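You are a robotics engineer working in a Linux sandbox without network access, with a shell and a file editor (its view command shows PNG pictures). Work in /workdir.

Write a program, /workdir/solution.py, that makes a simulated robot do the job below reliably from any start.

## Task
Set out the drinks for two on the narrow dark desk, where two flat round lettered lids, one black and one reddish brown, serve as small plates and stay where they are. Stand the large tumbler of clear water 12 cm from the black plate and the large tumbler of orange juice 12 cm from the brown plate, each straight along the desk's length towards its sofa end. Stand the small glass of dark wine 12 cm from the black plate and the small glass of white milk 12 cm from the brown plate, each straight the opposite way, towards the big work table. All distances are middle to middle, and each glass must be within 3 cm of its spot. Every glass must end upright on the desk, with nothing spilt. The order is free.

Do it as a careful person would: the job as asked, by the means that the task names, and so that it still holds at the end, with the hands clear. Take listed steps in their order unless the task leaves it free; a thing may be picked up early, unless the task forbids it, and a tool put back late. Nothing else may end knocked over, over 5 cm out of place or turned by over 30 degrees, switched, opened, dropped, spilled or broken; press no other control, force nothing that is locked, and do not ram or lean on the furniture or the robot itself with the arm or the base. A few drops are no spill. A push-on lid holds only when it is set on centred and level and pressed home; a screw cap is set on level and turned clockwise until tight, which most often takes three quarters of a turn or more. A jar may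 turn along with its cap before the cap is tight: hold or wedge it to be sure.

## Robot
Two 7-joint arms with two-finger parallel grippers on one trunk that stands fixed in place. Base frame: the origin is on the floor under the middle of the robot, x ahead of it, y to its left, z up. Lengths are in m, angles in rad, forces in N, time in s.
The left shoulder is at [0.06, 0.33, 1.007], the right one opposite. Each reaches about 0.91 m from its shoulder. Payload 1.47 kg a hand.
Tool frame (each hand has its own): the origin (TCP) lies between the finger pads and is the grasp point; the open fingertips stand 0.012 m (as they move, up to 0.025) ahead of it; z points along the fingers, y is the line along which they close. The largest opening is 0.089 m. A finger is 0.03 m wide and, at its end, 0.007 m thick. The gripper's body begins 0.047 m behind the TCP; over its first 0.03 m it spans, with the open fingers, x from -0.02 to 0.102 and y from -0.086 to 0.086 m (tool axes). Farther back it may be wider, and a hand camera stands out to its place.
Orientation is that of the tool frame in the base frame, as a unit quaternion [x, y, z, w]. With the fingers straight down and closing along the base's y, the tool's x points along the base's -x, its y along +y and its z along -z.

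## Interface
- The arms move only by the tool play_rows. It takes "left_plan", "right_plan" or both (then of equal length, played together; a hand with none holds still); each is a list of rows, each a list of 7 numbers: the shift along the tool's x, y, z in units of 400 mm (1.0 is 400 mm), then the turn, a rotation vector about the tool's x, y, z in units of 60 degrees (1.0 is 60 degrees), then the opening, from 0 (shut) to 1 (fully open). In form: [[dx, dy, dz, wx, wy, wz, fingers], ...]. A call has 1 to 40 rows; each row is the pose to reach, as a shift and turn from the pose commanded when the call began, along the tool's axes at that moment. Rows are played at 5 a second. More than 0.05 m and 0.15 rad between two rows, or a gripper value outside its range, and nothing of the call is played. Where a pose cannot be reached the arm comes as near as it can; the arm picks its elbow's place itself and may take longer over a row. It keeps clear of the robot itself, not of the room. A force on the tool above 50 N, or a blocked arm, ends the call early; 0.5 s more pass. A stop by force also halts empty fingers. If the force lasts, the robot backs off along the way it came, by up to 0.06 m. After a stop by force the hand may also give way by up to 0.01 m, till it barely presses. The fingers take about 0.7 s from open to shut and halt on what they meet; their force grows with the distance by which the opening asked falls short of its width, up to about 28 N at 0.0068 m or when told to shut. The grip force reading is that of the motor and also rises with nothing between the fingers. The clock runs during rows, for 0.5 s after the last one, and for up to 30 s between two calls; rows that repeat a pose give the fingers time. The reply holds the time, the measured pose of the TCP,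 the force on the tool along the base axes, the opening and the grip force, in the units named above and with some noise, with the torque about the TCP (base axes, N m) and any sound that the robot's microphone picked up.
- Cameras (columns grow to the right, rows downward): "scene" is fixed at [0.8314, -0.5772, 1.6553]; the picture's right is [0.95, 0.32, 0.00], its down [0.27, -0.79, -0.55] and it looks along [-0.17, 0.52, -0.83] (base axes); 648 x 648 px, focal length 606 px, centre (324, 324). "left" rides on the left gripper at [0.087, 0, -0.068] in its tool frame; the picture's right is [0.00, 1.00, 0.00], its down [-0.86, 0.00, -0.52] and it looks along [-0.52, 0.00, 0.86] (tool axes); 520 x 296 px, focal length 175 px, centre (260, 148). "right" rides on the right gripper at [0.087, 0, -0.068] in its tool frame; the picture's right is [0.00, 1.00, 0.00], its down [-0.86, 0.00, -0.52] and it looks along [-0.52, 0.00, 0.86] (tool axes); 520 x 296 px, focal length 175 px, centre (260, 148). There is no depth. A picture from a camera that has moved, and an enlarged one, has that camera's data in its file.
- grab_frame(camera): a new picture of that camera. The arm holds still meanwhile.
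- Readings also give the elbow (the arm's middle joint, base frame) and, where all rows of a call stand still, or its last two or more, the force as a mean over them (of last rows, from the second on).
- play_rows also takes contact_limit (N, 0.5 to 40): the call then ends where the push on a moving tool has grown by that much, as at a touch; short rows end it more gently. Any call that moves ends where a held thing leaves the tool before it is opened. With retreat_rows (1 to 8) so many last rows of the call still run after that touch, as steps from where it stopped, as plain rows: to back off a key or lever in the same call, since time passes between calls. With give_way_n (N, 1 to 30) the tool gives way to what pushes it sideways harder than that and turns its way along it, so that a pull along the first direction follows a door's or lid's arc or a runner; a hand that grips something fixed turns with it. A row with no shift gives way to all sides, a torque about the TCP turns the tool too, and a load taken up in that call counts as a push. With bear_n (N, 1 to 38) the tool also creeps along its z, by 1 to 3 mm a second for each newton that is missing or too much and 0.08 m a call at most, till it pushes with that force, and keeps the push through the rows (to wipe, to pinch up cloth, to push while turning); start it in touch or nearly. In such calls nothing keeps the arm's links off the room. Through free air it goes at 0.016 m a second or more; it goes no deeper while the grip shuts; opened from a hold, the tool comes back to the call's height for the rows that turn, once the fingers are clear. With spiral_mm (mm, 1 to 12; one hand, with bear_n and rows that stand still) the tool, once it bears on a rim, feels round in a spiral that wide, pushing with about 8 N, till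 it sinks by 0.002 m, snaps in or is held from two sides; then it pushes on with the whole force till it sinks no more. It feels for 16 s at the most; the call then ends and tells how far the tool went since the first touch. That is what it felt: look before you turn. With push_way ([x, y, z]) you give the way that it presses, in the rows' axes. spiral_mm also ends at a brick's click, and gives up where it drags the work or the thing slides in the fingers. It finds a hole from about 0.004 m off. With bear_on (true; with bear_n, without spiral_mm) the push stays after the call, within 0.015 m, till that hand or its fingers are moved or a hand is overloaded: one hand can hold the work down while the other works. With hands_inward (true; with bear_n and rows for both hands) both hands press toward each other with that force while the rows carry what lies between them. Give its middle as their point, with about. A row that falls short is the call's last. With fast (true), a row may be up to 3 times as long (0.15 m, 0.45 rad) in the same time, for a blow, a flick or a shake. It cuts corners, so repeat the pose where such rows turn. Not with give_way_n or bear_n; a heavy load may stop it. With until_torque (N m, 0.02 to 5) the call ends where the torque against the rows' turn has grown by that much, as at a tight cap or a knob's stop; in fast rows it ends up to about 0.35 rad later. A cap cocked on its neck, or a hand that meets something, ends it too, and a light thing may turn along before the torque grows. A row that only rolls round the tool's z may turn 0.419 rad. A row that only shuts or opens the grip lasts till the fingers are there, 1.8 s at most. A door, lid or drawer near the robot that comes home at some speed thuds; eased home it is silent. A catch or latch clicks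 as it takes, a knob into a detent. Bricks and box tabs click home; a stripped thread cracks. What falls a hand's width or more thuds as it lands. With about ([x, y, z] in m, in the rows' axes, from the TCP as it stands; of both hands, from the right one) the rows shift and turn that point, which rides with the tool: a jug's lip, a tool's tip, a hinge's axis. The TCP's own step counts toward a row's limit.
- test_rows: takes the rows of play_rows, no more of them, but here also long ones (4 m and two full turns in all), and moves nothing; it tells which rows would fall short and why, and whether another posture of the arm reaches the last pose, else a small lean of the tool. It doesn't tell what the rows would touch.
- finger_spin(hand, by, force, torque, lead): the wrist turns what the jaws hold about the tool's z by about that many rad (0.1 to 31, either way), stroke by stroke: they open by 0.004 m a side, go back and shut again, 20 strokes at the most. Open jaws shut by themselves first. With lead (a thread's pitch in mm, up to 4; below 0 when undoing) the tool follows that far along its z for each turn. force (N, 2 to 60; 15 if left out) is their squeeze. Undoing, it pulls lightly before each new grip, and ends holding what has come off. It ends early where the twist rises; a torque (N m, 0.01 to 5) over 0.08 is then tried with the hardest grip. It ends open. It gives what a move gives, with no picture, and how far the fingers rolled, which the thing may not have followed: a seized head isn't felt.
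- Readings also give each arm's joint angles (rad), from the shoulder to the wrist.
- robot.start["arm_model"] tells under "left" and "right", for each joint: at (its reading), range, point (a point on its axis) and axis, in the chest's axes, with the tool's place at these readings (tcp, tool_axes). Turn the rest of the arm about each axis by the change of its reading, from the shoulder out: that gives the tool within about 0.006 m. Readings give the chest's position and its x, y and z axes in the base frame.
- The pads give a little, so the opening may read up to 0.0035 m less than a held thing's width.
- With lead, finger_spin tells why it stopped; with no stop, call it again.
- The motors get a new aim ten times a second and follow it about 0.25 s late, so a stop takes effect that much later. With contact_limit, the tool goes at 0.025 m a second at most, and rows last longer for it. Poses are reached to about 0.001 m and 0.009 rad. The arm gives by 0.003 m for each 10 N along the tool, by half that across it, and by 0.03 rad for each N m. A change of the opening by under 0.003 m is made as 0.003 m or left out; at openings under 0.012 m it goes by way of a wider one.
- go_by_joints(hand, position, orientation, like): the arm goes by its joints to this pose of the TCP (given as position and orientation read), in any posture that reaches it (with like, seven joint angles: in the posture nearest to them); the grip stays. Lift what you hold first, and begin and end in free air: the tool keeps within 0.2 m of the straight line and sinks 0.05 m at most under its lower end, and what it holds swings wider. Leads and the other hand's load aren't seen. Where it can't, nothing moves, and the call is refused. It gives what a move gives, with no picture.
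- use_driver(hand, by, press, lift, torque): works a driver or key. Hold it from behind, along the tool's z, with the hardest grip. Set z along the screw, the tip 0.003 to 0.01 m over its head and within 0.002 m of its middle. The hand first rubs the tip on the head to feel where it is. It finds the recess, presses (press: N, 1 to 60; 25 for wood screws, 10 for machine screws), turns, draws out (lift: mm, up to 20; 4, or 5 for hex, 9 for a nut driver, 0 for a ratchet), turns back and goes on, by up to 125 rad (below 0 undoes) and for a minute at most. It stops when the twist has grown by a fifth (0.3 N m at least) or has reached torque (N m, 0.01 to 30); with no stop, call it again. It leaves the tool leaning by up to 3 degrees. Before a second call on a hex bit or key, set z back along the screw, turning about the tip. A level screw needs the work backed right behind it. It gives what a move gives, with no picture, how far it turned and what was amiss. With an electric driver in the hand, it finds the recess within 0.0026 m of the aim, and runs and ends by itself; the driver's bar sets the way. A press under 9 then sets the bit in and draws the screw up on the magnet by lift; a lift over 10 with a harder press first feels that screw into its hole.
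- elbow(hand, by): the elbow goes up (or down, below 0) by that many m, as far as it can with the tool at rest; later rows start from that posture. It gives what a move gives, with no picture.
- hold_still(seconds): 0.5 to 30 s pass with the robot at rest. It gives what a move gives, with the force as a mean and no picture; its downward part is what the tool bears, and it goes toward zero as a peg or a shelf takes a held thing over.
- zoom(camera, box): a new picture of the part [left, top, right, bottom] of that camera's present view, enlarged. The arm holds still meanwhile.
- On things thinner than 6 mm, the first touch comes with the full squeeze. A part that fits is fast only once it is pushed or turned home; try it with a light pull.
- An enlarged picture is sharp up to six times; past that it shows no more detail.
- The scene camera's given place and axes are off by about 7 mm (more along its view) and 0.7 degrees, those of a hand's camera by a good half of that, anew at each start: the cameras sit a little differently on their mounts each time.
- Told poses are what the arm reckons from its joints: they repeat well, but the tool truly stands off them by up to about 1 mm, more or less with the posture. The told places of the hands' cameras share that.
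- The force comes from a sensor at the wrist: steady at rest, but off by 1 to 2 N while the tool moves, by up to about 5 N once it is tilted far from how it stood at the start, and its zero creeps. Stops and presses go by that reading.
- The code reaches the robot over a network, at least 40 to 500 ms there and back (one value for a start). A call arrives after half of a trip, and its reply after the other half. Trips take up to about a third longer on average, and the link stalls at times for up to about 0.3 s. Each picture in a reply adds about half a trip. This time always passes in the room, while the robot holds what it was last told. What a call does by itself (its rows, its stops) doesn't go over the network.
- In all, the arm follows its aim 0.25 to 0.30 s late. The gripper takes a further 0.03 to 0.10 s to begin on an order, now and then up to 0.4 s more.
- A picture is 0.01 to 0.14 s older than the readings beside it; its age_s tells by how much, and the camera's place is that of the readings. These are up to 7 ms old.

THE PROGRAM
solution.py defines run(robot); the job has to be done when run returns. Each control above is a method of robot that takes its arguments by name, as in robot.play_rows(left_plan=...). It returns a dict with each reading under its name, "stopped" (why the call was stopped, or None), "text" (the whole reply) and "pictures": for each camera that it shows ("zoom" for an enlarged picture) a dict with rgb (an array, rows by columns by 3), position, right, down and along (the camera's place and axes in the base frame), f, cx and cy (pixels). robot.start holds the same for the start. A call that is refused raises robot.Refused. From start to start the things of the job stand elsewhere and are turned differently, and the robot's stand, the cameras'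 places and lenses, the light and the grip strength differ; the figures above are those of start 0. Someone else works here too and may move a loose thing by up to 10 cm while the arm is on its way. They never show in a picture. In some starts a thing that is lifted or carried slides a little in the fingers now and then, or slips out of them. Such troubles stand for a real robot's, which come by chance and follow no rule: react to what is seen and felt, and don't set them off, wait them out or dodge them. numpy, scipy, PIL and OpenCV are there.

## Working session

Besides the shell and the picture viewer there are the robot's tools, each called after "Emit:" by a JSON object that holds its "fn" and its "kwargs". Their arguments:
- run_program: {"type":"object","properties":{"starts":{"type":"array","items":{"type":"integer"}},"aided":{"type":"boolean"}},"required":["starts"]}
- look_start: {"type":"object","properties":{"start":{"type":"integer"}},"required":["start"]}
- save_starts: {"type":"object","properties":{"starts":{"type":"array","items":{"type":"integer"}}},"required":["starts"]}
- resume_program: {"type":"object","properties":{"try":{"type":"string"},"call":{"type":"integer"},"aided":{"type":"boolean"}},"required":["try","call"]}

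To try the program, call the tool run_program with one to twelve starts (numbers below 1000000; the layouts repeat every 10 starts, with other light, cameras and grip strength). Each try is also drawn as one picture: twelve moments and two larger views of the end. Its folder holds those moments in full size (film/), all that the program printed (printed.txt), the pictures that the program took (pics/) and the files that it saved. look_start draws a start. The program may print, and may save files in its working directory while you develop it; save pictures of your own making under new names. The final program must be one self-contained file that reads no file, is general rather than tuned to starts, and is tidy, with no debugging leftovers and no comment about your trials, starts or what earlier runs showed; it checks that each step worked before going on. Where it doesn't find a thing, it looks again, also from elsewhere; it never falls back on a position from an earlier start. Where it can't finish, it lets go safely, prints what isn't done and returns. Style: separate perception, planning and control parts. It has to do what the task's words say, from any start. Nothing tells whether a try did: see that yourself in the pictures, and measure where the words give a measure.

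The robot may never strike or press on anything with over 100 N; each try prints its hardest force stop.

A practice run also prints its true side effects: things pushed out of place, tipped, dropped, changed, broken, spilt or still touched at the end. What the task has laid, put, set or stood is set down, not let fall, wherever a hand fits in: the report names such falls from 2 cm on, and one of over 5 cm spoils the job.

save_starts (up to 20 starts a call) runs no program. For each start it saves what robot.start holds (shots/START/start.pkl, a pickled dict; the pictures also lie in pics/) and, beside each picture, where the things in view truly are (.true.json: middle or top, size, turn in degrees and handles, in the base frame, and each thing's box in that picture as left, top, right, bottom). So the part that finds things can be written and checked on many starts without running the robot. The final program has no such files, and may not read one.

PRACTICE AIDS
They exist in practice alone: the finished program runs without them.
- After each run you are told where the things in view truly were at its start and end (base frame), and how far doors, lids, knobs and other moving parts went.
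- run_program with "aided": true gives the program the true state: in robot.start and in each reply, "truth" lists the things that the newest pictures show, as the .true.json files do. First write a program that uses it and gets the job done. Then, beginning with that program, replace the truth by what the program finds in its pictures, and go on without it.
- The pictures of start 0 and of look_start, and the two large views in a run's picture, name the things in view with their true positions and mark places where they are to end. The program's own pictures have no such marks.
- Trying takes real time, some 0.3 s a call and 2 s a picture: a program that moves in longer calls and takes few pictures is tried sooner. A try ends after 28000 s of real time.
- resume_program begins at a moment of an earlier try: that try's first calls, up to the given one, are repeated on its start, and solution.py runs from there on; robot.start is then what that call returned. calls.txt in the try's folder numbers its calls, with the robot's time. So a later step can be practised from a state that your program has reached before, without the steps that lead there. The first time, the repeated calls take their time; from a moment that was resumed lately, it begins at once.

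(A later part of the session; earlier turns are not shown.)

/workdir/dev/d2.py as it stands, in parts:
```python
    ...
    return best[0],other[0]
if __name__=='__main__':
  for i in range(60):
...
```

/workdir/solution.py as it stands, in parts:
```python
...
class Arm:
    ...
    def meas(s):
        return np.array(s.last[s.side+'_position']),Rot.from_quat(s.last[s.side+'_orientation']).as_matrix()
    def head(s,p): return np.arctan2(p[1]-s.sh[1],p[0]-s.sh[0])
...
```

View /workdir/dev/a.png

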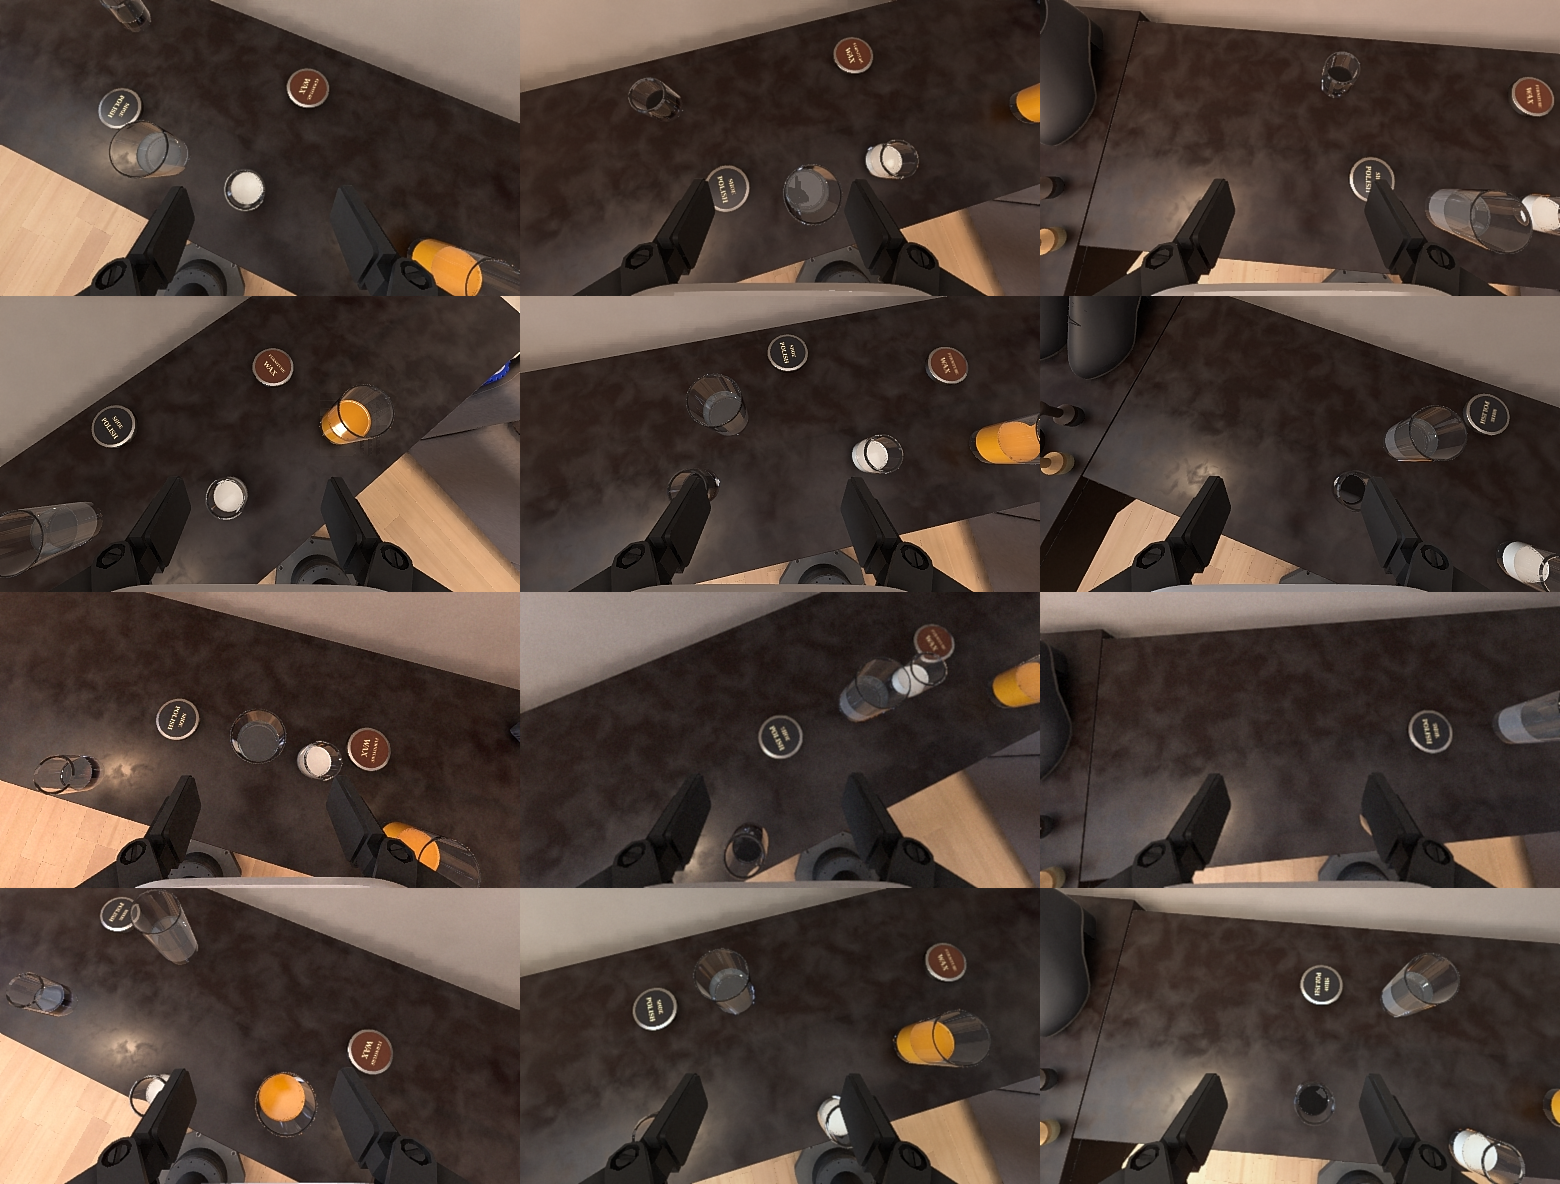

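```bash
mkdir -p /workdir/src && cd /workdir && cat > src/main.py <<'EOF'
"""Set out the drinks for two beside the two lids on the narrow desk.

The program repeats one cycle until every glass is seen on its spot: survey
the desk with the hand cameras, plan the next move, and carry that glass low
over the desk, round the other things.  Every step is checked; after a
surprise the glass is set down and the cycle begins anew.

A pose is (x, y, z, tilt, heading) in the base frame: the fingers lean by
`tilt` from straight down towards `heading`, with the hand camera on top.
"""
from collections import Counter, namedtuple
from functools import lru_cache
from itertools import product

import cv2
import numpy as np
from scipy import ndimage, sparse
from scipy.optimize import least_squares
from scipy.sparse.csgraph import dijkstra
from scipy.spatial.transform import Rotation

# --------------------------------------------------------------------------
# The job, the things and the hand (m, N)
# --------------------------------------------------------------------------

DESK_TOP = 0.74
DESK_DEPTH = 0.45

# rim: radius of the rim's middle; level: height of the drink or of the lid's face
Shape = namedtuple("Shape", "radius height rim level weight")
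TUMBLER = Shape(0.040, 0.092, 0.0378, 0.045, 3.8)
SMALL_GLASS = Shape(0.031, 0.058, 0.0292, 0.022, 1.8)
LID = Shape(0.041, 0.008, 0.0388, 0.008, None)

SHAPES = {"black lid": LID, "brown lid": LID, "juice": TUMBLER,
          "milk": SMALL_GLASS, "water": TUMBLER, "wine": SMALL_GLASS}

# Each drink's lid, and its distance from that lid towards the work table.
SETTING = {"water": ("black lid", -0.12), "wine": ("black lid", 0.12),
           "juice": ("brown lid", -0.12), "milk": ("brown lid", 0.12)}
ON_SPOT = 0.018

SHOULDERS = {"left": np.array([0.06, 0.33, 1.007]),
             "right": np.array([0.06, -0.33, 1.007])}
FULL_OPENING = 0.089


class Trouble(Exception):
    """A step did not work out as planned."""


def unit(angle):
    """The level unit vector, or vectors, at this angle."""
    return np.stack([np.cos(angle), np.sin(angle)], axis=-1)


def bearing(vector):
    return np.arctan2(vector[..., 1], vector[..., 0])


def length(vector):
    return np.linalg.norm(vector, axis=-1)


def tool_axes(tilt, heading):
    """The tool's x, y and z as the columns of a rotation matrix."""
    x = np.array([*np.cos(tilt) * unit(heading), np.sin(tilt)])
    z = np.array([*np.sin(tilt) * unit(heading), -np.cos(tilt)])
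    return np.column_stack([x, np.cross(z, x), z])


def finger_boxes(opening):
    """Boxes round both fingers, as x, y and z ranges in the tool frame."""
    pad = opening / 2
    one = [((-0.015, 0.015), (pad, pad + 0.010), (-0.015, 0.013)),
           ((-0.016, 0.016), (pad, pad + 0.020), (-0.035, -0.015)),
           ((-0.020, 0.020), (0.02, pad + 0.030), (-0.050, -0.035))]
    return one + [(x, (-y[1], -y[0]), z) for x, y, z in one]


HAND_BOXES = finger_boxes(FULL_OPENING) + [
    ((-0.020, 0.020), (-0.086, 0.086), (-0.085, -0.047)),  # knuckles
    ((-0.038, 0.038), (-0.056, 0.056), (-0.150, -0.075)),  # body
    ((-0.060, -0.030), (-0.020, 0.020), (-0.130, -0.080)),  # connector
    ((0.070, 0.104), (-0.018, 0.018), (-0.095, -0.047)),  # camera
    ((-0.042, 0.042), (-0.042, 0.042), (-0.290, -0.150)),  # wrist
    ((-0.118, 0.000), (-0.060, 0.060), (-0.290, -0.208)),  # wrist housing
]


def corners(box):
    return np.array(list(product(*box)))


class Desk:
    """The desk seen from the robot: `across` points from its front edge to the
    wall, `along` to the left, which is towards the work table."""

    def __init__(self, yaw, front):
        self.yaw, self.front = yaw, front
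        self.across, self.along = unit(yaw), unit(yaw + np.pi / 2)

    def point(self, depth, offset):
        return (np.multiply.outer(self.front + depth, self.across)
                + np.multiply.outer(offset, self.along))

    def grid(self, depths, offsets):
        return self.point(*np.meshgrid(depths, offsets, indexing="ij"))

    def depth(self, place):
        return place @ self.across - self.front

    def offset(self, place):
        return place @ self.along


# --------------------------------------------------------------------------
# Perception
# --------------------------------------------------------------------------
#PERCEPTION#

# --------------------------------------------------------------------------
# Planning
# --------------------------------------------------------------------------

TILTS = np.radians([15, 25, 35, 45, 55])
SWINGS = np.radians(np.arange(-48, 49, 12))  # heading, counted from straight out of the shoulder
PATH_CELL = 0.0125
TURN_LENGTH = 0.15  # m of path that a turn of one radian counts as
LEAST_GAP = 0.006
OUTLINE_CELL, OUTLINE_HALF = 0.002, 0.4

# path: the poses of the hand along the way, were the glass standing on the desk
Move = namedtuple("Move", "cost name side tilt path")


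def spots_for(things, desk):
    """Where each drink has to stand."""
    return {name: things[lid] + shift * desk.along for name, (lid, shift) in SETTING.items()}


def misplaced(things, desk):
    return [name for name, spot in spots_for(things, desk).items()
            if length(things[name] - spot) > ON_SPOT]


def rest_pose(side, desk):
    heading = desk.yaw + np.radians(10 if side == "left" else -10)
    return np.array([*SHOULDERS[side][:2] + 0.40 * unit(heading), 1.12, np.radians(30), heading])


def wall_pose(side, desk, attempt):
    """A pose in which the camera sees the fingertips against the light wall."""
    shoulder = SHOULDERS[side][:2]
    out = np.clip(DESK_DEPTH - desk.depth(shoulder) - 0.33, 0.42, 0.72)
    return np.array([*shoulder + out * desk.across, 1.30 + 0.04 * attempt,
                     np.radians(105 + 5 * attempt), desk.yaw])


def survey_poses(desk, attempt):
    """For each hand, poses from which its camera overlooks its half of the desk.
    Each further attempt looks from other places."""
    shift = (0.0, 0.08, -0.08)[attempt % 3]
    offsets = np.array([-0.39, -0.13, 0.13, 0.39]) + shift
    poses = {}
    for side, (outer, inner) in (("right", offsets[:2]), ("left", offsets[:1:-1])):
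        poses[side] = []
        for depth, offset in ((0.10, outer), (0.31, outer), (0.31, inner), (0.10, inner)):
            ray = desk.point(depth, offset) - SHOULDERS[side][:2]
            tilt = np.radians(np.interp(length(ray), (0.45, 0.90), (20, 48)))
            out = length(ray) - 0.27 * np.tan(tilt - np.radians(21)) - 0.04
            place = SHOULDERS[side][:2] + np.clip(out, 0.36, 0.76) * unit(bearing(ray))
            poses[side].append(np.array([*place, 0.96, tilt, bearing(ray)]))
    return poses


def grip_height(shape, tilt):
    """The lowest TCP height that keeps the palm off the rim and the fingertips off lids."""
    depth = (0.042 - shape.radius * np.sin(tilt)) / np.cos(tilt)
    return DESK_TOP + max(shape.height - depth, 0.034)


def within_reach(side, places, height, tilt, headings):
    """Whether the wrist lies well between the folded and the stretched arm's reach."""
    flat = places - SHOULDERS[side][:2]
    rise = height - SHOULDERS[side][2]
    ahead = (flat * unit(headings)).sum(-1) * np.sin(tilt) - rise * np.cos(tilt)
    aside = np.sqrt(np.maximum(length(flat) ** 2 + rise ** 2 - ahead ** 2, 0))
    wrist = np.hypot(ahead - 0.247, aside - 0.076)
    return (wrist > 0.23) & (wrist < 0.636)


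@lru_cache(maxsize=None)
def outline(shape, tilt, obstacle):
    """A map, ahead and to the left of the TCP, of the distance to the glass and to
    those parts of the open hand that hang low enough to meet this obstacle."""
    points = np.vstack([
        np.array(list(product(*(np.linspace(a, b, int((b - a) / 0.004) + 2) for a, b in box))))
        for box in HAND_BOXES]) @ tool_axes(tilt, 0.0).T
    low = points[grip_height(shape, tilt) + points[:, 2] < DESK_TOP + obstacle.height + 0.012]
    size = int(2 * OUTLINE_HALF / OUTLINE_CELL) + 1
    cells = np.moveaxis(np.indices((size, size)), 0, -1) * OUTLINE_CELL - OUTLINE_HALF
    free = length(cells) > shape.radius
    free[tuple(np.rint((low[:, :2] + OUTLINE_HALF) / OUTLINE_CELL).astype(int).T)] = False
    return ndimage.distance_transform_edt(free) * OUTLINE_CELL


def gap_to(name, tilt, places, headings, obstacle, where):
    """The gap between the hand with its glass at these places and another thing."""
    ray = where - places
    local = length(ray)[..., None] * unit(bearing(ray) - headings)
    distances = outline(SHAPES[name], tilt, obstacle)
    index = np.clip(np.rint((local + OUTLINE_HALF) / OUTLINE_CELL), 0, len(distances) - 1)
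    return distances[tuple(np.moveaxis(index.astype(int), -1, 0))] - obstacle.radius


class Planner:
    """Chooses which glass to move next, with which hand and along which path."""

    def __init__(self, desk, things, failures):
        self.desk, self.things, self.failures = desk, things, failures
        self.spots = spots_for(things, desk)
        used = [desk.offset(place) for place in (*things.values(), *self.spots.values())]
        self.stretch = min(*used, -0.40), max(*used, 0.40)
        self.solved = {}

    def next_move(self):
        """The first move of the cheapest order; where the glasses block each other
        or no hand reaches both ends, a move to a free place in between."""
        move = self.best_order(self.things)[1]
        if move:
            return move
        todo = misplaced(self.things, self.desk)
        detours = filter(None, (self.route(name, self.things, park=True) for name in SETTING))
        rated = [(m.cost + self.best_order(after(m, self.things))[0], m) for m in detours]
        solving = [pair for pair in rated if np.isfinite(pair[0])]
        if solving:
            return min(solving, key=lambda pair: pair[0])[1]
        direct = list(filter(None, (self.route(name, self.things) for name in todo)))
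        return min(direct or [m for _, m in rated if m.name in todo],
                   key=lambda m: m.cost, default=None)

    def best_order(self, things):
        """The cost and the first move of the best order that moves each glass once."""
        todo = misplaced(things, self.desk)
        key = tuple((name, *things[name].round(3)) for name in todo)
        if key not in self.solved:
            options = [(np.inf if todo else 0.0, None)]
            for move in filter(None, (self.route(name, things) for name in todo)):
                options.append((move.cost + self.best_order(after(move, things))[0], move))
            self.solved[key] = min(options, key=lambda pair: pair[0])
        return self.solved[key]

    def route(self, name, things, park=False):
        """The cheapest move of one glass to its spot, or to a free place near it."""
        spot = self.spots[name]
        depths = lattice(self.desk.depth(spot), 0.03, DESK_DEPTH - 0.03)
        offsets = lattice(self.desk.offset(spot), self.stretch[0] - 0.02, self.stretch[1] + 0.02)
        places = self.desk.grid(depths, offsets)
        miss = length(places - spot)
        if park:
            others = [p for n, p in (*things.items(), *self.spots.items()) if n != name]
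            free = np.min([length(places - p) for p in others], axis=0) > 0.14
            ending = np.where(free & (length(places - things[name]) > 0.05), 3 * miss, np.inf)
        else:
            ending = np.where(miss < 1.1 * PATH_CELL, 60 * miss, np.inf)
        ends = np.isfinite(ending)
        if not ends.any():
            return None

        grips = []
        for side, tilt in product(SHOULDERS, TILTS):
            base = 0.5 * tilt + self.failures[name, side, tilt]
            pick = 0.15 * self.risk(name, things, side, tilt, things[name])
            put = ending[ends, None] + 0.15 * self.risk(name, things, side, tilt, places[ends])
            grips.append((base + pick.min() + put.min(), base + pick, side, tilt))
        best = None
        for bound, pick, side, tilt in sorted(grips, key=lambda grip: grip[0]):
            if bound >= (best.cost if best else np.inf):
                break
            risk = self.risk(name, things, side, tilt, places)
            cost, nodes = cheapest_path(risk, length(places - things[name]).argmin(), pick,
                                        ending[..., None] + 0.15 * risk)
            if cost < (best.cost if best else np.inf):
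                track = np.vstack([things[name], places[nodes[0], nodes[1]]])
                headings = bearing(track - SHOULDERS[side][:2]) + SWINGS[[nodes[2][0], *nodes[2]]]
                height = grip_height(SHAPES[name], tilt)
                path = np.array([[*p, height, tilt, h] for p, h in zip(track, headings)])
                best = Move(cost, name, side, tilt, path)
        return best

    def risk(self, name, things, side, tilt, places):
        """The cost of a metre of path at each place and swing; infinite where the hand
        could not stand the glass down there and open."""
        shape, desk = SHAPES[name], self.desk
        places = places[..., None, :]
        headings = bearing(places - SHOULDERS[side][:2]) + SWINGS
        gap = self.gap_to_bounds(tilt, places, headings)
        cost = 1 + 2 * SWINGS ** 2 + 300 * np.maximum(shape.radius + 0.03 - desk.depth(places), 0)
        for other, where in things.items():
            if SHAPES[other] is LID:
                room = length(places - where) - shape.radius - LID.radius
                cost = cost + 30 * np.clip(1 - room / 0.015, 0, 1)
            elif other != name:
                gap = np.minimum(gap, gap_to(name, tilt, places, headings, SHAPES[other], where))
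        cost = cost + 20 * np.clip(1 - gap / 0.035, 0, 1) ** 2
        reached = within_reach(side, places, grip_height(shape, tilt), tilt, headings)
        return np.where(reached & (gap >= LEAST_GAP), cost, np.inf)

    def gap_to_bounds(self, tilt, places, headings):
        """The hand's gap to the wall and to the ends of the stretch of desk in use."""
        desk = self.desk
        hull = (np.vstack([corners(box) for box in HAND_BOXES]) @ tool_axes(tilt, 0.0).T)[:, :2]
        angles = np.linspace(-np.pi, np.pi, 73)
        extents = (unit(angles) @ hull.T).max(axis=1)
        bounds = ((0.0, DESK_DEPTH - desk.depth(places)),
                  (np.pi / 2, self.stretch[1] + 0.12 - desk.offset(places)),
                  (-np.pi / 2, desk.offset(places) - self.stretch[0] + 0.12))
        return np.min([room - np.interp(desk.yaw + way - headings, angles, extents, period=2 * np.pi)
                       for way, room in bounds], axis=0)


def after(move, things):
    return {**things, move.name: move.path[-1, :2]}


def lattice(through, low, high):
    """Values from low to high, one path cell apart and in step with `through`."""
    first = through + np.ceil((low - through) / PATH_CELL) * PATH_CELL
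    return np.arange(first, high, PATH_CELL)


def cheapest_path(risk, first_cell, start_costs, end_costs):
    """Search the grid of places and swings; gives the cost and the path's indices."""
    number = np.arange(risk.size).reshape(risk.shape)
    source = risk.size
    starts = number.reshape(-1, len(SWINGS))[first_cell]
    edges = [(np.full(len(starts), source), starts, start_costs + 0 * risk.ravel()[starts].clip(max=1))]
    scale = np.array([PATH_CELL, PATH_CELL, TURN_LENGTH * (SWINGS[1] - SWINGS[0])])
    for step in ((0, 0, 1), (1, 0, 0), (0, 1, 0), (1, 1, 0), (1, -1, 0)):
        here = tuple(slice(max(-s, 0), n - max(s, 0)) for s, n in zip(step, risk.shape))
        there = tuple(slice(max(s, 0), n - max(-s, 0)) for s, n in zip(step, risk.shape))
        weights = (risk[here] + risk[there]) / 2 * length(step * scale)
        edges.append((number[here].ravel(), number[there].ravel(), weights.ravel()))
    tails, heads, weights = map(np.concatenate, zip(*edges))
    usable = np.isfinite(weights)
    graph = sparse.csr_matrix((weights[usable], (tails[usable], heads[usable])), (source + 1,) * 2)
    costs, previous = dijkstra(graph, directed=False, indices=source, return_predecessors=True)
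    totals = costs[:source] + end_costs.ravel()
    chain = [totals.argmin()]
    if not np.isfinite(totals[chain[0]]):
        return np.inf, None
    while previous[chain[-1]] != source:
        chain.append(previous[chain[-1]])
    return totals[chain[0]], np.unravel_index(chain[::-1], risk.shape)


def carry_legs(path):
    """Smooth a path and cut it into short legs of poses, each eased in and out."""
    steps = length(np.diff(path, axis=0) * (1, 1, 0, 0, TURN_LENGTH))
    marks = np.concatenate([[0], np.cumsum(steps + 1e-9)])
    fine = np.linspace(0, marks[-1], int(marks[-1] / 0.002) + 2)
    dense = np.column_stack([np.interp(fine, marks, column) for column in path.T])
    smooth = ndimage.gaussian_filter1d(dense, 4, axis=0, mode="nearest")
    smooth[0], smooth[-1] = path[0], path[-1]
    count = int(marks[-1] / 0.08) + 1
    ease = (1 - np.cos(np.linspace(0, np.pi, 8)[1:])) / 2
    return [smooth[np.rint((leg + ease) / count * (len(fine) - 1)).astype(int)]
            for leg in range(count)]


# --------------------------------------------------------------------------
# Control
# --------------------------------------------------------------------------

HOVER_HEIGHT = 0.885
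CARRY_LIFT = 0.018
MOST_CYCLES = 20


def raised(pose, by):
    return pose + np.array([0, 0, by, 0, 0])


def at_height(pose, height):
    return raised(pose, height - pose[2])


class Arm:
    """One arm with its gripper and camera."""

    def __init__(self, robot, side):
        self.robot, self.side = robot, side
        self.readings = robot.start
        self.fingers = 1.0
        self.mount_error = np.zeros(6)

    def read(self, name):
        return np.array(self.readings[f"{self.side}_{name}"])

    @property
    def axes(self):
        return Rotation.from_quat(self.read("orientation")).as_matrix()

    @property
    def pose(self):
        x, y, z = self.axes.T
        return np.array([*self.read("position"), np.arctan2(x[2], -z[2]), np.arctan2(y[0], -y[1])])

    def rows(self, poses):
        axes, here = self.axes, self.read("position")
        rows = []
        for pose in poses:
            shift = axes.T @ (pose[:3] - here)
            turn = Rotation.from_matrix(axes.T @ tool_axes(*pose[3:])).as_rotvec()
            rows.append([*map(float, shift / 0.4), *map(float, turn / (np.pi / 3)), self.fingers])
        return rows

    def play(self, rows, **options):
        """Play the rows; gives the reason for a stop, or None."""
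        self.readings = self.robot.play_rows(**{f"{self.side}_plan": rows}, **options)
        return self.readings["stopped"]

    def go(self, pose, step=0.04, **options):
        """Go straight to a pose; gives the reason for a stop, or None."""
        way = pose - self.pose
        count = int(max(length(way[:3]) / step, length(way[3:]) / 0.12)) + 1
        return self.play(self.rows(np.linspace(self.pose, pose, min(count, 40) + 1)[1:]), **options)

    def reach(self, pose, **options):
        """Go straight to a pose and make sure of having got there."""
        self.confirm(pose, self.go(pose, **options))

    def confirm(self, pose, stopped):
        miss = self.pose - pose
        if stopped or length(miss[:3]) > 0.008 or length(miss[3:]) > 0.06:
            raise Trouble(f"the {self.side} hand did not reach its pose ({stopped or 'fell short'})")

    def can_follow(self, poses):
        reply = self.robot.test_rows(**{f"{self.side}_plan": self.rows(poses)})
        return "every row is in reach" in reply["text"]

    def swing_to(self, pose):
        """Go by the joints to a pose, with the elbow up and the wrist untwisted."""
        turn = pose[4] * (-1 if self.side == "left" else 1)
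        self.readings = self.robot.go_by_joints(
            hand=self.side, position=pose[:3].tolist(),
            orientation=Rotation.from_matrix(tool_axes(*pose[3:])).as_quat().tolist(),
            like=[float(turn), -0.3, 0.0, 2.2, 0.0, 0.6, 0.0])
        self.confirm(pose, self.readings["stopped"])

    def set_fingers(self, *openings):
        self.fingers = openings[-1]
        self.play([[0.0] * 6 + [float(opening)] for opening in openings])

    def load(self):
        """The downward force on the tool at rest."""
        self.readings = self.robot.hold_still(seconds=0.5)
        return -self.read("mean force")[2]

    def look(self, box=None):
        if box:
            picture = self.robot.zoom(camera=self.side, box=box)["pictures"]["zoom"]
        else:
            picture = self.robot.grab_frame(camera=self.side)["pictures"][self.side]
        return HandView(picture, self.read("position"), self.axes, self.read("width"),
                        self.mount_error)


class Job:
    """Runs the cycles of looking, planning and carrying."""

    def __init__(self, robot):
        self.robot = robot
        self.arms = {side: Arm(robot, side) for side in SHOULDERS}
        self.desk = None
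        self.todo = list(SETTING)
        self.failures = Counter()

    def serve(self):
        self.desk = self.locate_desk()
        for arm in self.arms.values():
            self.prepare(arm)
        for _ in range(MOST_CYCLES):
            things = self.survey()
            self.todo = misplaced(things, self.desk)
            if not self.todo:
                return
            move = Planner(self.desk, things, self.failures).next_move()
            if move is None:
                raise Trouble("no free way was found")
            arm = self.arms[move.side]
            try:
                self.transfer(arm, move, things)
            except (Trouble, self.robot.Refused) as trouble:
                print(f"Looking again after trouble with the {move.name}: {trouble}")
                self.failures[move.name, move.side, move.tilt] += 0.3
            self.withdraw(arm)
        self.todo = misplaced(self.survey(), self.desk)
        if self.todo:
            raise Trouble("too many attempts")

    def locate_desk(self):
        picture = self.robot.start["pictures"]["scene"]
        for _ in range(3):
            desk = find_desk([View(picture)], np.radians(np.arange(-90, 90, 0.5)))
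            if desk:
                return desk
            picture = self.robot.grab_frame(camera="scene")["pictures"]["scene"]
        raise Trouble("the desk was not found")

    def prepare(self, arm):
        """Measure how the camera sits on the hand, then take up the resting pose."""
        height, width = self.robot.start["pictures"][arm.side]["rgb"].shape[:2]
        for attempt in range(3):
            try:
                arm.swing_to(wall_pose(arm.side, self.desk, attempt))
            except (Trouble, self.robot.Refused):
                continue
            error = measure_mount_error(arm.look([width // 4, height // 2, 3 * width // 4, height]))
            if error is not None:
                arm.mount_error = error
                break
        arm.swing_to(rest_pose(arm.side, self.desk))

    def survey(self):
        """Look over the whole desk, from other places if need be, and find all things."""
        for attempt in range(4):
            views = []
            for side, poses in survey_poses(self.desk, attempt).items():
                arm = self.arms[side]
                for pose in poses:
                    arm.go(pose)
                    views.append(arm.look())
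                arm.go(rest_pose(side, self.desk))
            self.desk = find_desk(views, self.desk.yaw + np.radians(np.arange(-3, 3, 0.25))) or self.desk
            things = find_things(views, self.desk)
            missing = [name for name in SHAPES if name not in things]
            if not missing:
                return things
        raise Trouble("not found: " + ", ".join(missing))

    def transfer(self, arm, move, things):
        shape = SHAPES[move.name]
        grip = self.approach(arm, move)
        empty = arm.load()
        try:
            arm.set_fingers(0.0, 0.0)
            self.check_width(arm, shape)
        except Trouble:
            arm.set_fingers(1.0)
            raise
        try:
            arm.reach(raised(grip, CARRY_LIFT), step=0.005)
            self.check_hold(arm, shape, empty)
            for leg in carry_legs(np.vstack([grip, move.path[1:]])):
                poses = raised(leg, CARRY_LIFT)
                arm.confirm(poses[-1], arm.play(arm.rows(poses)))
                self.check_hold(arm, shape, empty)
                self.check_way(arm, move, things)
        finally:
            self.set_down(arm, shape, grip[2], empty)

    def approach(self, arm, move):
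        """Bring the open fingers down round the glass; gives the pose for gripping."""
        grip = move.path[0].copy()
        hover = at_height(grip, HOVER_HEIGHT)
        arm.reach(hover)
        samples = np.linspace(0, len(move.path) - 1, 12).astype(int)
        if not arm.can_follow([*move.path[samples], at_height(move.path[-1], HOVER_HEIGHT)]):
            raise Trouble("the way is out of reach")
        grip[:2] = self.sight(arm, move.name, grip[:2], 0.012)
        arm.reach(at_height(grip, DESK_TOP + TUMBLER.height + 0.03), step=0.01)
        arm.reach(grip, step=0.004, contact_limit=4.0)
        grip[:2] = self.sight(arm, move.name, grip[:2], 0.007)
        return grip

    @staticmethod
    def sight(arm, name, expected, slack):
        place = locate(arm.look(), name, expected, slack)
        if place is None:
            raise Trouble("it is no longer where it was seen")
        return place

    @staticmethod
    def check_width(arm, shape):
        if abs(arm.read("width") - 2 * shape.radius) > 0.006:
            raise Trouble("it is not squarely between the fingers")

    def check_hold(self, arm, shape, empty):
        weight = arm.load() - empty
        self.check_width(arm, shape)
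        if weight < 0.5 * shape.weight:
            raise Trouble("the hand does not bear its weight")

    def check_way(self, arm, move, things):
        arm.look()

    @staticmethod
    def set_down(arm, shape, height, empty):
        """Lower the glass until the desk bears it, then let go."""
        if arm.read("width") < shape.radius:
            return
        floor = at_height(arm.pose, height - 0.005)
        for _ in range(4):
            if arm.load() - empty < 0.2 * shape.weight or arm.pose[2] < floor[2] + 0.002:
                break
            arm.go(floor, step=0.0015, contact_limit=2.5)
        opening = float(arm.read("width")) / FULL_OPENING
        arm.set_fingers(min(opening + 0.05, 1.0), 1.0, 1.0)

    def withdraw(self, arm):
        """Rise straight up, clear of the glasses, and open the hand."""
        if arm.pose[2] < HOVER_HEIGHT - 0.005:
            arm.reach(at_height(arm.pose, HOVER_HEIGHT + 0.01), step=0.012)
        arm.fingers = 1.0
        arm.go(rest_pose(arm.side, self.desk))


def run(robot):
    job = Job(robot)
    try:
        job.serve()
    except (Trouble, robot.Refused) as trouble:
        print(f"Not done: {', '.join(job.todo) or 'the last check'} ({trouble}).")
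    else:
        print("All four drinks stand on their spots.")
EOF
cat > src/perception.py <<'EOF'

CELL = 0.0015  # spacing of the plan views in which rims are sought

# The front corner of a finger's tip and the rear corner of its pad, in the tool frame.
FINGER_TIP = np.array([0.0147, 0.04985, 0.0120])
PAD_CORNER = np.array([-0.0130, 0.04452, 0.0099])


class View:
    """A picture together with the camera that took it."""

    def __init__(self, picture):
        self.rgb = np.asarray(picture["rgb"], np.uint8)
        self.grey = cv2.cvtColor(self.rgb, cv2.COLOR_RGB2GRAY).astype(np.float32)
        self.shade = np.log(self.grey + 15)
        self.origin = np.array(picture["position"], float)
        self.axes = np.column_stack([picture["right"], picture["down"], picture["along"]])
        self.focal = picture["f"]
        self.centre = np.array([picture["cx"], picture["cy"]]) - 0.5
        self.clear = np.zeros(self.grey.shape, np.uint8)
        self.clear[2:-2, 2:-2] = 1

    def pixels(self, points):
        local = (points - self.origin) @ self.axes
        return self.centre + self.focal * local[..., :2] / np.maximum(local[..., 2:], 1e-4)

    def plan(self, image, grid, height):
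        """Redraw an image on a level grid; also tells which of its cells are in sight."""
        points = np.concatenate([grid, np.full(grid.shape[:-1] + (1,), height)], axis=-1)
        pixels = self.pixels(points).clip(-9, 9999).astype(np.float32)
        return (cv2.remap(image, pixels, None, cv2.INTER_LINEAR, borderMode=cv2.BORDER_REPLICATE),
                cv2.remap(self.clear, pixels, None, cv2.INTER_NEAREST) > 0)

    def hide(self, points):
        """Mark the outline of these points as blocking the view."""
        hull = cv2.convexHull(self.pixels(points).clip(-9999, 9999).astype(np.int32))
        cv2.fillConvexPoly(self.clear, hull, 0)


class HandView(View):
    """A hand camera's view, corrected for its mount, without what the hand covers."""

    def __init__(self, picture, tool_position, tool_turn, opening, mount_error):
        super().__init__(picture)
        self.tool_position, self.tool_turn = tool_position, tool_turn
        self.origin, self.axes = self.remounted(mount_error)
        for box in finger_boxes(opening):
            self.hide(tool_position + corners(box) @ tool_turn.T)
        self.clear[max(int(self.centre[1] + 0.78 * self.focal), 0):] = 0

    def remounted(self, error):
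        """The camera's place and axes after a shift and a turn in the tool frame."""
        turn = Rotation.from_rotvec(self.tool_turn @ error[3:]).as_matrix()
        return self.origin + self.tool_turn @ error[:3], turn @ self.axes


def finger_marks(view, side):
    """Where one dark finger shows against the wall: the column and row of its tip and
    the column of its inner edge, in focal lengths from the picture's centre."""
    zoom = 4
    grey = cv2.resize(cv2.GaussianBlur(view.grey, (0, 0), 0.7), None, fx=zoom, fy=zoom)
    focal, (cx, cy) = view.focal * zoom, (view.centre + 0.5) * zoom
    left, right = sorted(int(cx + side * share * focal) for share in (0.28, 0.56))
    top, bottom = int(cy + 0.12 * focal), int(cy + 0.45 * focal)
    window = grey[max(top, 0):bottom, max(left, 0):right]
    middle = (np.median(window[:int(0.02 * focal)]) + np.percentile(window, 15)) / 2
    labels, count = ndimage.label(window < middle)
    if count == 0:
        return None
    finger = labels == 1 + np.bincount(labels.ravel())[1:].argmax()
    tip = np.argmax(finger.sum(axis=1) > 0.02 * focal)
    tip_columns = np.flatnonzero(finger[tip + int(0.012 * focal):][:1].any(axis=0))
    if len(tip_columns) == 0:
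        return None
    columns = np.flatnonzero(finger[tip:tip + int(0.2 * focal)].any(axis=0))
    inner = columns[-1] + 1 if side < 0 else columns[0]
    return np.array([left + tip_columns.mean() + 0.5 - cx, top + tip - cy, left + inner - cx]) / focal


def measure_mount_error(view):
    """The shift and turn of a hand camera that explain where it sees the open fingers."""
    marks = {side: finger_marks(view, side) for side in (-1, 1)}
    if any(mark is None for mark in marks.values()):
        return None

    def misfit(error):
        origin, axes = view.remounted(error)
        misses = []
        for side, seen in marks.items():
            points = np.array([FINGER_TIP, PAD_CORNER]) * (1, side, 1) @ view.tool_turn.T
            tip, corner = (view.tool_position + points - origin) @ axes
            misses.append(np.array([*tip[:2] / tip[2], corner[0] / corner[2]]) - seen)
        return np.concatenate([np.ravel(misses) / 0.001, error / 0.003])

    fit = least_squares(misfit, np.zeros(6), x_scale=0.001)
    return fit.x if np.abs(fit.fun).max() < 4 else None


def find_desk(views, yaws):
    """Find the dark band between two parallel edges, a desk's depth apart."""
    step = 0.004
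    distances = np.arange(0.2, 1.4, step)
    depth = int(DESK_DEPTH / step)
    shades = [cv2.GaussianBlur(view.shade, (0, 0), 0.8) for view in views]
    best, least = None, 1.0
    for yaw in yaws:
        grid = Desk(yaw, 0.0).grid(distances, np.arange(-0.6, 0.6, 0.01))
        rise = count = 0
        for view, shade in zip(views, shades):
            plan, seen = view.plan(shade, grid, DESK_TOP)
            seen = seen[2:] & seen[:-2]
            rise = rise + (np.tanh((plan[2:] - plan[:-2]) / 0.15) * seen).sum(axis=1)
            count = count + seen.sum(axis=1)
        rise = rise / np.maximum(count, 40)
        scores = rise[depth:] + ndimage.maximum_filter1d(-rise, 13)[:-depth]
        if scores.max() > least:
            least = scores.max()
            best = Desk(yaw, distances[scores.argmax()] - step)
    return best


def rim_scores(view, grid, shape, height):
    """For each cell, how well the edges round it follow the shape's rim at this height
    (about 0 to 1), and how much of that rim is in sight."""
    plan, seen = view.plan(view.shade, grid, height)
    if not seen.any():
        return np.zeros(seen.shape), np.zeros(seen.shape)
    down, right = np.gradient(cv2.GaussianBlur(plan, (0, 0), 0.6))
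    power = down ** 2 + right ** 2
    weight = seen / (power + 4 * np.median(power[seen]) + 1e-9)
    size = int(shape.rim / CELL) + 3
    rows, columns = np.mgrid[-size:size + 1, -size:size + 1] * CELL
    ring = np.clip((0.002 - np.abs(np.hypot(rows, columns) - shape.rim)) / CELL + 0.5, 0, 1)
    ring /= ring.sum()
    angle = 2 * np.arctan2(columns, rows)

    def gather(image, kernel):
        return cv2.filter2D(image.astype(np.float32), -1, kernel.astype(np.float32),
                            borderType=cv2.BORDER_CONSTANT)

    share = gather(seen, ring)
    score = (gather((down ** 2 - right ** 2) * weight, ring * np.cos(angle))
             + gather(2 * down * right * weight, ring * np.sin(angle)))
    return score / np.maximum(share, 0.6), share


def patch(centre, half):
    """A square plan grid round a place."""
    steps = np.arange(-int(half / CELL), int(half / CELL) + 1) * CELL
    return centre + np.stack(np.meshgrid(steps, steps, indexing="ij"), axis=-1)


def best_rim(view, shape, expected, slack, height):
    """The score and the place of the best rim within `slack` of the expected place."""
    grid = patch(expected, shape.radius + slack + 0.01)
    scores = rim_scores(view, grid, shape, height)[0]
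    near = np.where(length(grid - expected) <= slack, scores, -1)
    row, column = np.unravel_index(near.argmax(), near.shape)
    around = np.s_[row - 1:row + 2, column - 1:column + 2]
    weights = np.maximum(scores[around] - 0.6 * scores[row, column], 1e-9)
    return scores[row, column], np.average(grid[around].reshape(-1, 2), 0, weights.ravel())


def locate(view, name, expected, slack):
    """The place of a glass in a close view, or None if it is not near the expected one."""
    shape = SHAPES[name]
    score, place = best_rim(view, shape, expected, slack, DESK_TOP + shape.height)
    return place if score > 0.15 else None


def find_things(views, desk):
    return {}
EOF
cat > src/tail.py <<'EOF'


# ---- development harness ----
import pickle, time
LOG = []
TRUTH = {}
USE_TRUTH = @TRUTH@
NAMES = {"tumbler": ("water", "juice"), "crystal candle holder": ("wine", "milk")}
class Spy:
    def __init__(s, robot):
        s._r = robot; s.start = robot.start; s.Refused = robot.Refused
    def __getattr__(s, name):
        f = getattr(s._r, name)
        def call(**kw):
            try:
                r = f(**kw)
            except s.Refused as e:
                LOG.append(dict(kind="refused", name=name, kw=kw, text=str(e))); raise
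            LOG.append(dict(kind="call", name=name, kw=kw, reply={k: v for k, v in r.items() if k != "pictures"}))
            return r
        return call
_hv = HandView.__init__
def _hv2(self, *a):
    import inspect
    _hv(self, *a); self.truth = LOG[-1]["reply"].get("truth") if LOG else None
    LOG.append(dict(kind="view", args=a, truth=self.truth, by=[f.function for f in inspect.stack(0)[2:4]]))
HandView.__init__ = _hv2
def _wrap(name):
    f = globals()[name]
    def g(*a):
        r = f(*a); LOG.append(dict(kind=name, args=[x for x in a if isinstance(x, (str, float, np.ndarray, dict))], result=(r.yaw, r.front) if isinstance(r, Desk) else r)); return r
    globals()[name] = g
if USE_TRUTH:
    def find_things(views, desk):
        found = {}
        seen = {}
        for v in views:
            for o in v.truth:
                if "centre" in o and (o["name"] in NAMES or o["name"] in ("polish tin lid", "wax tin lid")):
                    seen.setdefault((o["name"], round(o["centre"][0], 2), round(o["centre"][1], 2)), np.array(o["centre"][:2]))
        def colour(p, shape):
            v = min(views, key=lambda v: length(v.origin[:2] - p) + (0 if v.plan(v.rgb, patch(p, .012), DESK_TOP + shape.level)[1].all() else 1))
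            return v.plan(v.rgb, patch(p, .012), DESK_TOP + shape.level)[0].reshape(-1, 3).mean(0)
        for kind, names in NAMES.items():
            ps = []
            for k, p in seen.items():
                if k[0] == kind and all(length(p - q) > .03 for q in ps): ps.append(p)
            ps.sort(key=lambda p: colour(p, SHAPES[names[0]])[0])
            if len(ps) == 2: found.update(zip(names, ps))
        for k, p in seen.items():
            if k[0] == "polish tin lid": found["black lid"] = p
            if k[0] == "wax tin lid": found["brown lid"] = p
        return found
for _n in ("find_things", "find_desk", "locate", "measure_mount_error"):
    _wrap(_n)
_nm = Planner.next_move
def _nm2(self):
    t = time.time(); m = _nm(self); LOG.append(dict(kind="move", move=m and tuple(m), things=self.things, time=time.time() - t)); return m
Planner.next_move = _nm2
_run = run
def run(robot):
    try:
        _run(Spy(robot))
    finally:
        pickle.dump(LOG, open("log.pkl", "wb"))
EOF
cat > build.sh <<'EOF'
#!/bin/bash
# usage: build.sh final|dev|truth
cd /workdir
python - "$1" <<'P'
import sys
m=open('src/main.py').read().replace('#PERCEPTION#\n',open('src/perception.py').read()+'\n')
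open('dev/sol.py','w').write(m)
if sys.argv[1]!='final': m+=open('src/tail.py').read().replace('@TRUTH@',str(sys.argv[1]=='truth'))
if sys.argv[1]!='lib': open('solution.py','w').write(m)
P
EOF
chmod +x build.sh; ./build.sh truth
cat > dev/p1.py <<'EOF'
import sys,time; sys.path.insert(0,'dev')
from sol import *
LAY={0:[(.637,.023),(.621,-.171),(.608,.278),(.821,.034),(.821,.287),(.84,-.297),(.73,0)],1:[(.634,.118),(.662,-.364),(.856,.326),(.642,-.035),(.674,.251),(.863,-.061),(.73,.05)],2:[(.435,.68),(.66,.238),(.305,.647),(.513,.425),(.611,.662),(.766,.376),(.516,.516)],3:[(.807,-.086),(.76,-.355),(.673,.236),(.841,-.194),(.793,.217),(.679,-.236),(.78,0)],4:[(.708,-.137),(.625,-.387),(.612,.159),(.76,-.017),(.906,.253),(.833,-.231),(.73,0)],5:[(.564,.032),(.645,-.199),(.618,.276),(.579,-.314),(.775,.338),(.753,-.035),(.73,.05)],6:[(.713,-.139),(.612,-.42),(.574,.147),(.709,-.246),(.716,.023),(.761,-.343),(.73,-.05)],7:[(.814,.195),(.636,-.101),(.619,.35),(.558,.079),(.831,.347),(.772,-.224),(.73,.05)],8:[(.731,-.093),(.638,-.432),(.618,.19),(.644,-.25),(.878,.249),(.742,-.297),(.73,-.05)],9:[(.614,.178),(.638,-.215),(.712,.368),(.553,-.045),(.87,.202),(.781,-.1),(.73,.05)]}
def layout(i):
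    l=np.array(LAY[i]); yaw=np.pi/4 if i==2 else 0
    return Desk(yaw,l[6]@unit(yaw)-.2175),dict(zip(['water','juice','wine','milk','black lid','brown lid'],l))
def simulate(desk,things,verbose=True):
    moves=[]
    while misplaced(things,desk) and len(moves)<10:
        t=time.time(); P=Planner(desk,things,Counter()); m=P.next_move()
        if m is None: return moves,False
        g=np.min([gap_to(m.name,m.tilt,m.path[:,:2],m.path[:,4],SHAPES[o],w) for o,w in things.items() if o!=m.name and SHAPES[o] is not LID],0)
        lid=min((length(m.path[:,:2]-w)-SHAPES[m.name].radius-.041).min() for o,w in things.items() if SHAPES[o] is LID)
        sw=np.degrees(m.path[:,4]-bearing(m.path[:,:2]-SHOULDERS[m.side][:2]))
        if verbose: print('  %-6s %-5s tilt %2.0f cost %.2f gap pick %.3f min %.3f put %.3f lid %.3f swing %3.0f %3.0f len %.2f miss %.3f t %.1f'%(m.name,m.side,np.degrees(m.tilt),m.cost,g[0],g.min(),g[-1],lid,sw[0],sw[-1],length(np.diff(m.path[:,:2],axis=0)).sum(),length(m.path[-1,:2]-P.spots[m.name]),time.time()-t))
        moves.append((m,things,g.min())); things=after(m,things)
    return moves,not misplaced(things,desk)
if __name__=='__main__':
    import matplotlib; matplotlib.use('Agg'); import matplotlib.pyplot as plt
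    fig,ax=plt.subplots(5,2,figsize=(16,16))
    for i in range(10):
        print(i); desk,things=layout(i); moves,ok=simulate(desk,things); a=ax[i//2,i%2]
        X=lambda p:(-desk.offset(p),desk.depth(p))
        col=dict(water='c',juice='orange',wine='purple',milk='g'); col['black lid']='k'; col['brown lid']='brown'
        for n,p in things.items(): a.add_patch(plt.Circle(X(p),SHAPES[n].radius,color=col[n]))
        for k,(m,_,_) in enumerate(moves):
            q=np.vstack(carry_legs(m.path)); a.plot(*X(q[:,:2]),'.-',color=col[m.name]); a.add_patch(plt.Circle(X(q[-1,:2]),SHAPES[m.name].radius,color=col[m.name],fill=False)); a.text(*X(q[-1,:2]),str(k+1))
        a.set_xlim(-.55,.55); a.set_ylim(0,.45); a.set_aspect('equal'); a.set_title(f'{i} {ok}')
    plt.tight_layout(); plt.savefig('dev/a.png',dpi=80)
EOF
python dev/p1.py
```

```text
Traceback (most recent call last):
  File "/workdir/dev/p1.py", line 19, in <module>
    import matplotlib; matplotlib.use('Agg'); import matplotlib.pyplot as plt
    ^^^^^^^^^^^^^^^^^
ModuleNotFoundError: No module named 'matplotlib'
```

```bash
cd /workdir && python - <<'EOF'
s=open('dev/p1.py').read()
s=s[:s.index("if __name__")]+'''
COL={'water':(0,180,220),'juice':(255,150,0),'wine':(140,0,120),'milk':(0,160,0),'black lid':(0,0,0),'brown lid':(150,60,30)}
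def draw(desk,things,moves,title):
    im=np.full((280,700,3),255,'u1'); X=lambda p:(int(350-600*desk.offset(p)),int(275-600*desk.depth(p)))
    cv2.rectangle(im,(0,5),(699,275),(180,180,180))
    for n,p in things.items(): cv2.circle(im,X(p),int(600*SHAPES[n].radius),COL[n],-1)
    for k,(m,_,_) in enumerate(moves):
        q=np.vstack(carry_legs(m.path))
        for p in q: cv2.circle(im,X(p[:2]),2,COL[m.name],-1)
        cv2.circle(im,X(q[-1,:2]),int(600*SHAPES[m.name].radius),COL[m.name],2); cv2.putText(im,str(k+1),X(q[-1,:2]),0,.6,(0,0,0),2)
    cv2.putText(im,title,(5,25),0,.6,(0,0,0),2); return im
if __name__=='__main__':
    ims=[]
    for i in range(10):
        print(i); desk,things=layout(i); moves,ok=simulate(desk,things); ims.append(draw(desk,things,moves,f'{i} {ok}'))
    cv2.imwrite('dev/a.png',np.vstack([np.hstack(ims[i:i+2]) for i in range(0,10,2)])[...,::-1])
'''
open('dev/p1.py','w').write(s)
EOF
python dev/p1.py
```

```text
0
  wine   left  tilt 15 cost 0.70 gap pick 0.132 min 0.132 put 0.267 lid 0.019 swing   0   0 len 0.27 miss 0.000 t 1.4
  water  left  tilt 25 cost 0.77 gap pick 0.089 min 0.035 put 0.045 lid 0.039 swing   0   0 len 0.26 miss 0.000 t 0.3
  juice  right tilt 25 cost 0.88 gap pick 0.213 min 0.213 put 0.277 lid 0.015 swing   0   0 len 0.37 miss 0.000 t 0.1
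  milk   right tilt 45 cost 0.92 gap pick 0.036 min 0.035 put 0.110 lid 0.048 swing   0   0 len 0.23 miss 0.000 t 0.0
1
  water  left  tilt 15 cost 0.47 gap pick 0.065 min 0.065 put 0.080 lid 0.039 swing   0   0 len 0.05 miss 0.000 t 0.9
  wine   left  tilt 25 cost 0.76 gap pick 0.129 min 0.075 put 0.114 lid 0.019 swing   0   0 len 0.22 miss 0.000 t 0.4
  juice  right tilt 35 cost 0.88 gap pick 0.244 min 0.174 put 0.185 lid 0.039 swing   0   0 len 0.28 miss 0.000 t 0.1
  milk   left  tilt 55 cost 2.58 gap pick 0.040 min 0.022 put 0.024 lid 0.014 swing  12  36 len 0.29 miss 0.013 t 0.0
2
  juice  left  tilt 25 cost 0.73 gap pick 0.159 min 0.155 put 0.293 lid 0.015 swing   0   0 len 0.22 miss 0.000 t 0.7
  milk   left  tilt 15 cost 0.62 gap pick 0.140 min 0.120 put 0.130 lid 0.048 swing   0   0 len 0.19 miss 0.000 t 0.2
  water  left  tilt 55 cost 1.23 gap pick 0.064 min 0.024 put 0.037 lid 0.015 swing   0  12 len 0.33 miss 0.000 t 0.1
  wine   left  tilt 55 cost 1.47 gap pick 0.245 min 0.120 put 0.120 lid 0.048 swing  48   0 len 0.26 miss 0.000 t 0.0
3
  water  left  tilt 45 cost 0.89 gap pick 0.041 min 0.038 put 0.112 lid 0.039 swing   0   0 len 0.20 miss 0.000 t 0.8
  wine   left  tilt 15 cost 0.60 gap pick 0.079 min 0.077 put 0.114 lid 0.019 swing   0   0 len 0.17 miss 0.000 t 0.3
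  juice  right tilt 15 cost 0.51 gap pick 0.093 min 0.093 put 0.148 lid 0.039 swing   0   0 len 0.08 miss 0.000 t 0.1
  milk   right tilt 25 cost 0.71 gap pick 0.097 min 0.056 put 0.102 lid 0.026 swing   0   0 len 0.20 miss 0.000 t 0.0
4
  water  left  tilt 55 cost 1.32 gap pick 0.044 min 0.033 put 0.129 lid 0.039 swing   0  12 len 0.49 miss 0.000 t 0.5
  wine   left  tilt 55 cost 1.17 gap pick 0.157 min 0.087 put 0.115 lid 0.022 swing   0   0 len 0.39 miss 0.000 t 0.3
  juice  right tilt 25 cost 0.75 gap pick 0.306 min 0.254 put 0.254 lid 0.039 swing   0   0 len 0.23 miss 0.000 t 0.1
  milk   right tilt 25 cost 0.65 gap pick 0.136 min 0.104 put 0.104 lid 0.048 swing   0   0 len 0.14 miss 0.000 t 0.0
5
  wine   left  tilt 15 cost 0.70 gap pick 0.122 min 0.116 put 0.334 lid 0.019 swing   0   0 len 0.27 miss 0.000 t 1.5
  water  left  tilt 15 cost 1.62 gap pick 0.157 min 0.143 put 0.144 lid 0.039 swing   0   0 len 0.29 miss 0.000 t 0.5
  juice  right tilt 15 cost 0.56 gap pick 0.047 min 0.040 put 0.163 lid 0.039 swing   0   0 len 0.14 miss 0.000 t 0.2
  milk   right tilt 25 cost 1.00 gap pick 0.147 min 0.043 put 0.043 lid 0.019 swing   0   0 len 0.48 miss 0.000 t 0.1
6
  wine   left  tilt 15 cost 0.57 gap pick 0.212 min 0.157 put 0.157 lid 0.048 swing   0   0 len 0.14 miss 0.000 t 0.9
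  juice  right tilt 15 cost 0.60 gap pick 0.112 min 0.083 put 0.126 lid 0.015 swing   0   0 len 0.17 miss 0.000 t 0.3
  water  left  tilt 25 cost 0.69 gap pick 0.028 min 0.028 put 0.067 lid 0.039 swing -12 -12 len 0.04 miss 0.000 t 0.1
  milk   right tilt 35 cost 0.91 gap pick 0.044 min 0.034 put 0.035 lid 0.026 swing  12  36 len 0.06 miss 0.000 t 0.0
7
  water  left  tilt 25 cost 0.56 gap pick 0.179 min 0.171 put 0.174 lid 0.039 swing   0   0 len 0.05 miss 0.000 t 1.1
  wine   left  tilt 25 cost 0.78 gap pick 0.154 min 0.074 put 0.110 lid 0.019 swing   0   0 len 0.26 miss 0.000 t 0.5
  juice  right tilt 15 cost 0.74 gap pick 0.102 min 0.102 put 0.281 lid 0.015 swing   0   0 len 0.31 miss 0.000 t 0.2
  milk   right tilt 15 cost 1.45 gap pick 0.190 min 0.106 put 0.106 lid 0.048 swing   0   0 len 0.29 miss 0.000 t 0.1
8
  water  left  tilt 45 cost 0.98 gap pick 0.095 min 0.091 put 0.199 lid 0.039 swing   0   0 len 0.29 miss 0.000 t 0.9
  wine   left  tilt 45 cost 1.03 gap pick 0.198 min 0.089 put 0.114 lid 0.019 swing   0   0 len 0.34 miss 0.000 t 0.3
  juice  right tilt 15 cost 0.54 gap pick 0.085 min 0.083 put 0.102 lid 0.039 swing   0   0 len 0.11 miss 0.000 t 0.1
  milk   right tilt 15 cost 0.56 gap pick 0.073 min 0.065 put 0.108 lid 0.019 swing   0   0 len 0.13 miss 0.000 t 0.0
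9
  water  left  tilt 45 cost 0.98 gap pick 0.128 min 0.099 put 0.237 lid 0.015 swing   0   0 len 0.30 miss 0.000 t 1.2
  wine   left  tilt 35 cost 0.79 gap pick 0.218 min 0.114 put 0.114 lid 0.048 swing   0   0 len 0.19 miss 0.000 t 0.5
  juice  right tilt 15 cost 0.57 gap pick 0.093 min 0.093 put 0.198 lid 0.039 swing   0   0 len 0.14 miss 0.000 t 0.2
  milk   right tilt 25 cost 1.74 gap pick 0.172 min 0.039 put 0.039 lid 0.019 swing   0   0 len 0.25 miss 0.000 t 0.1
```

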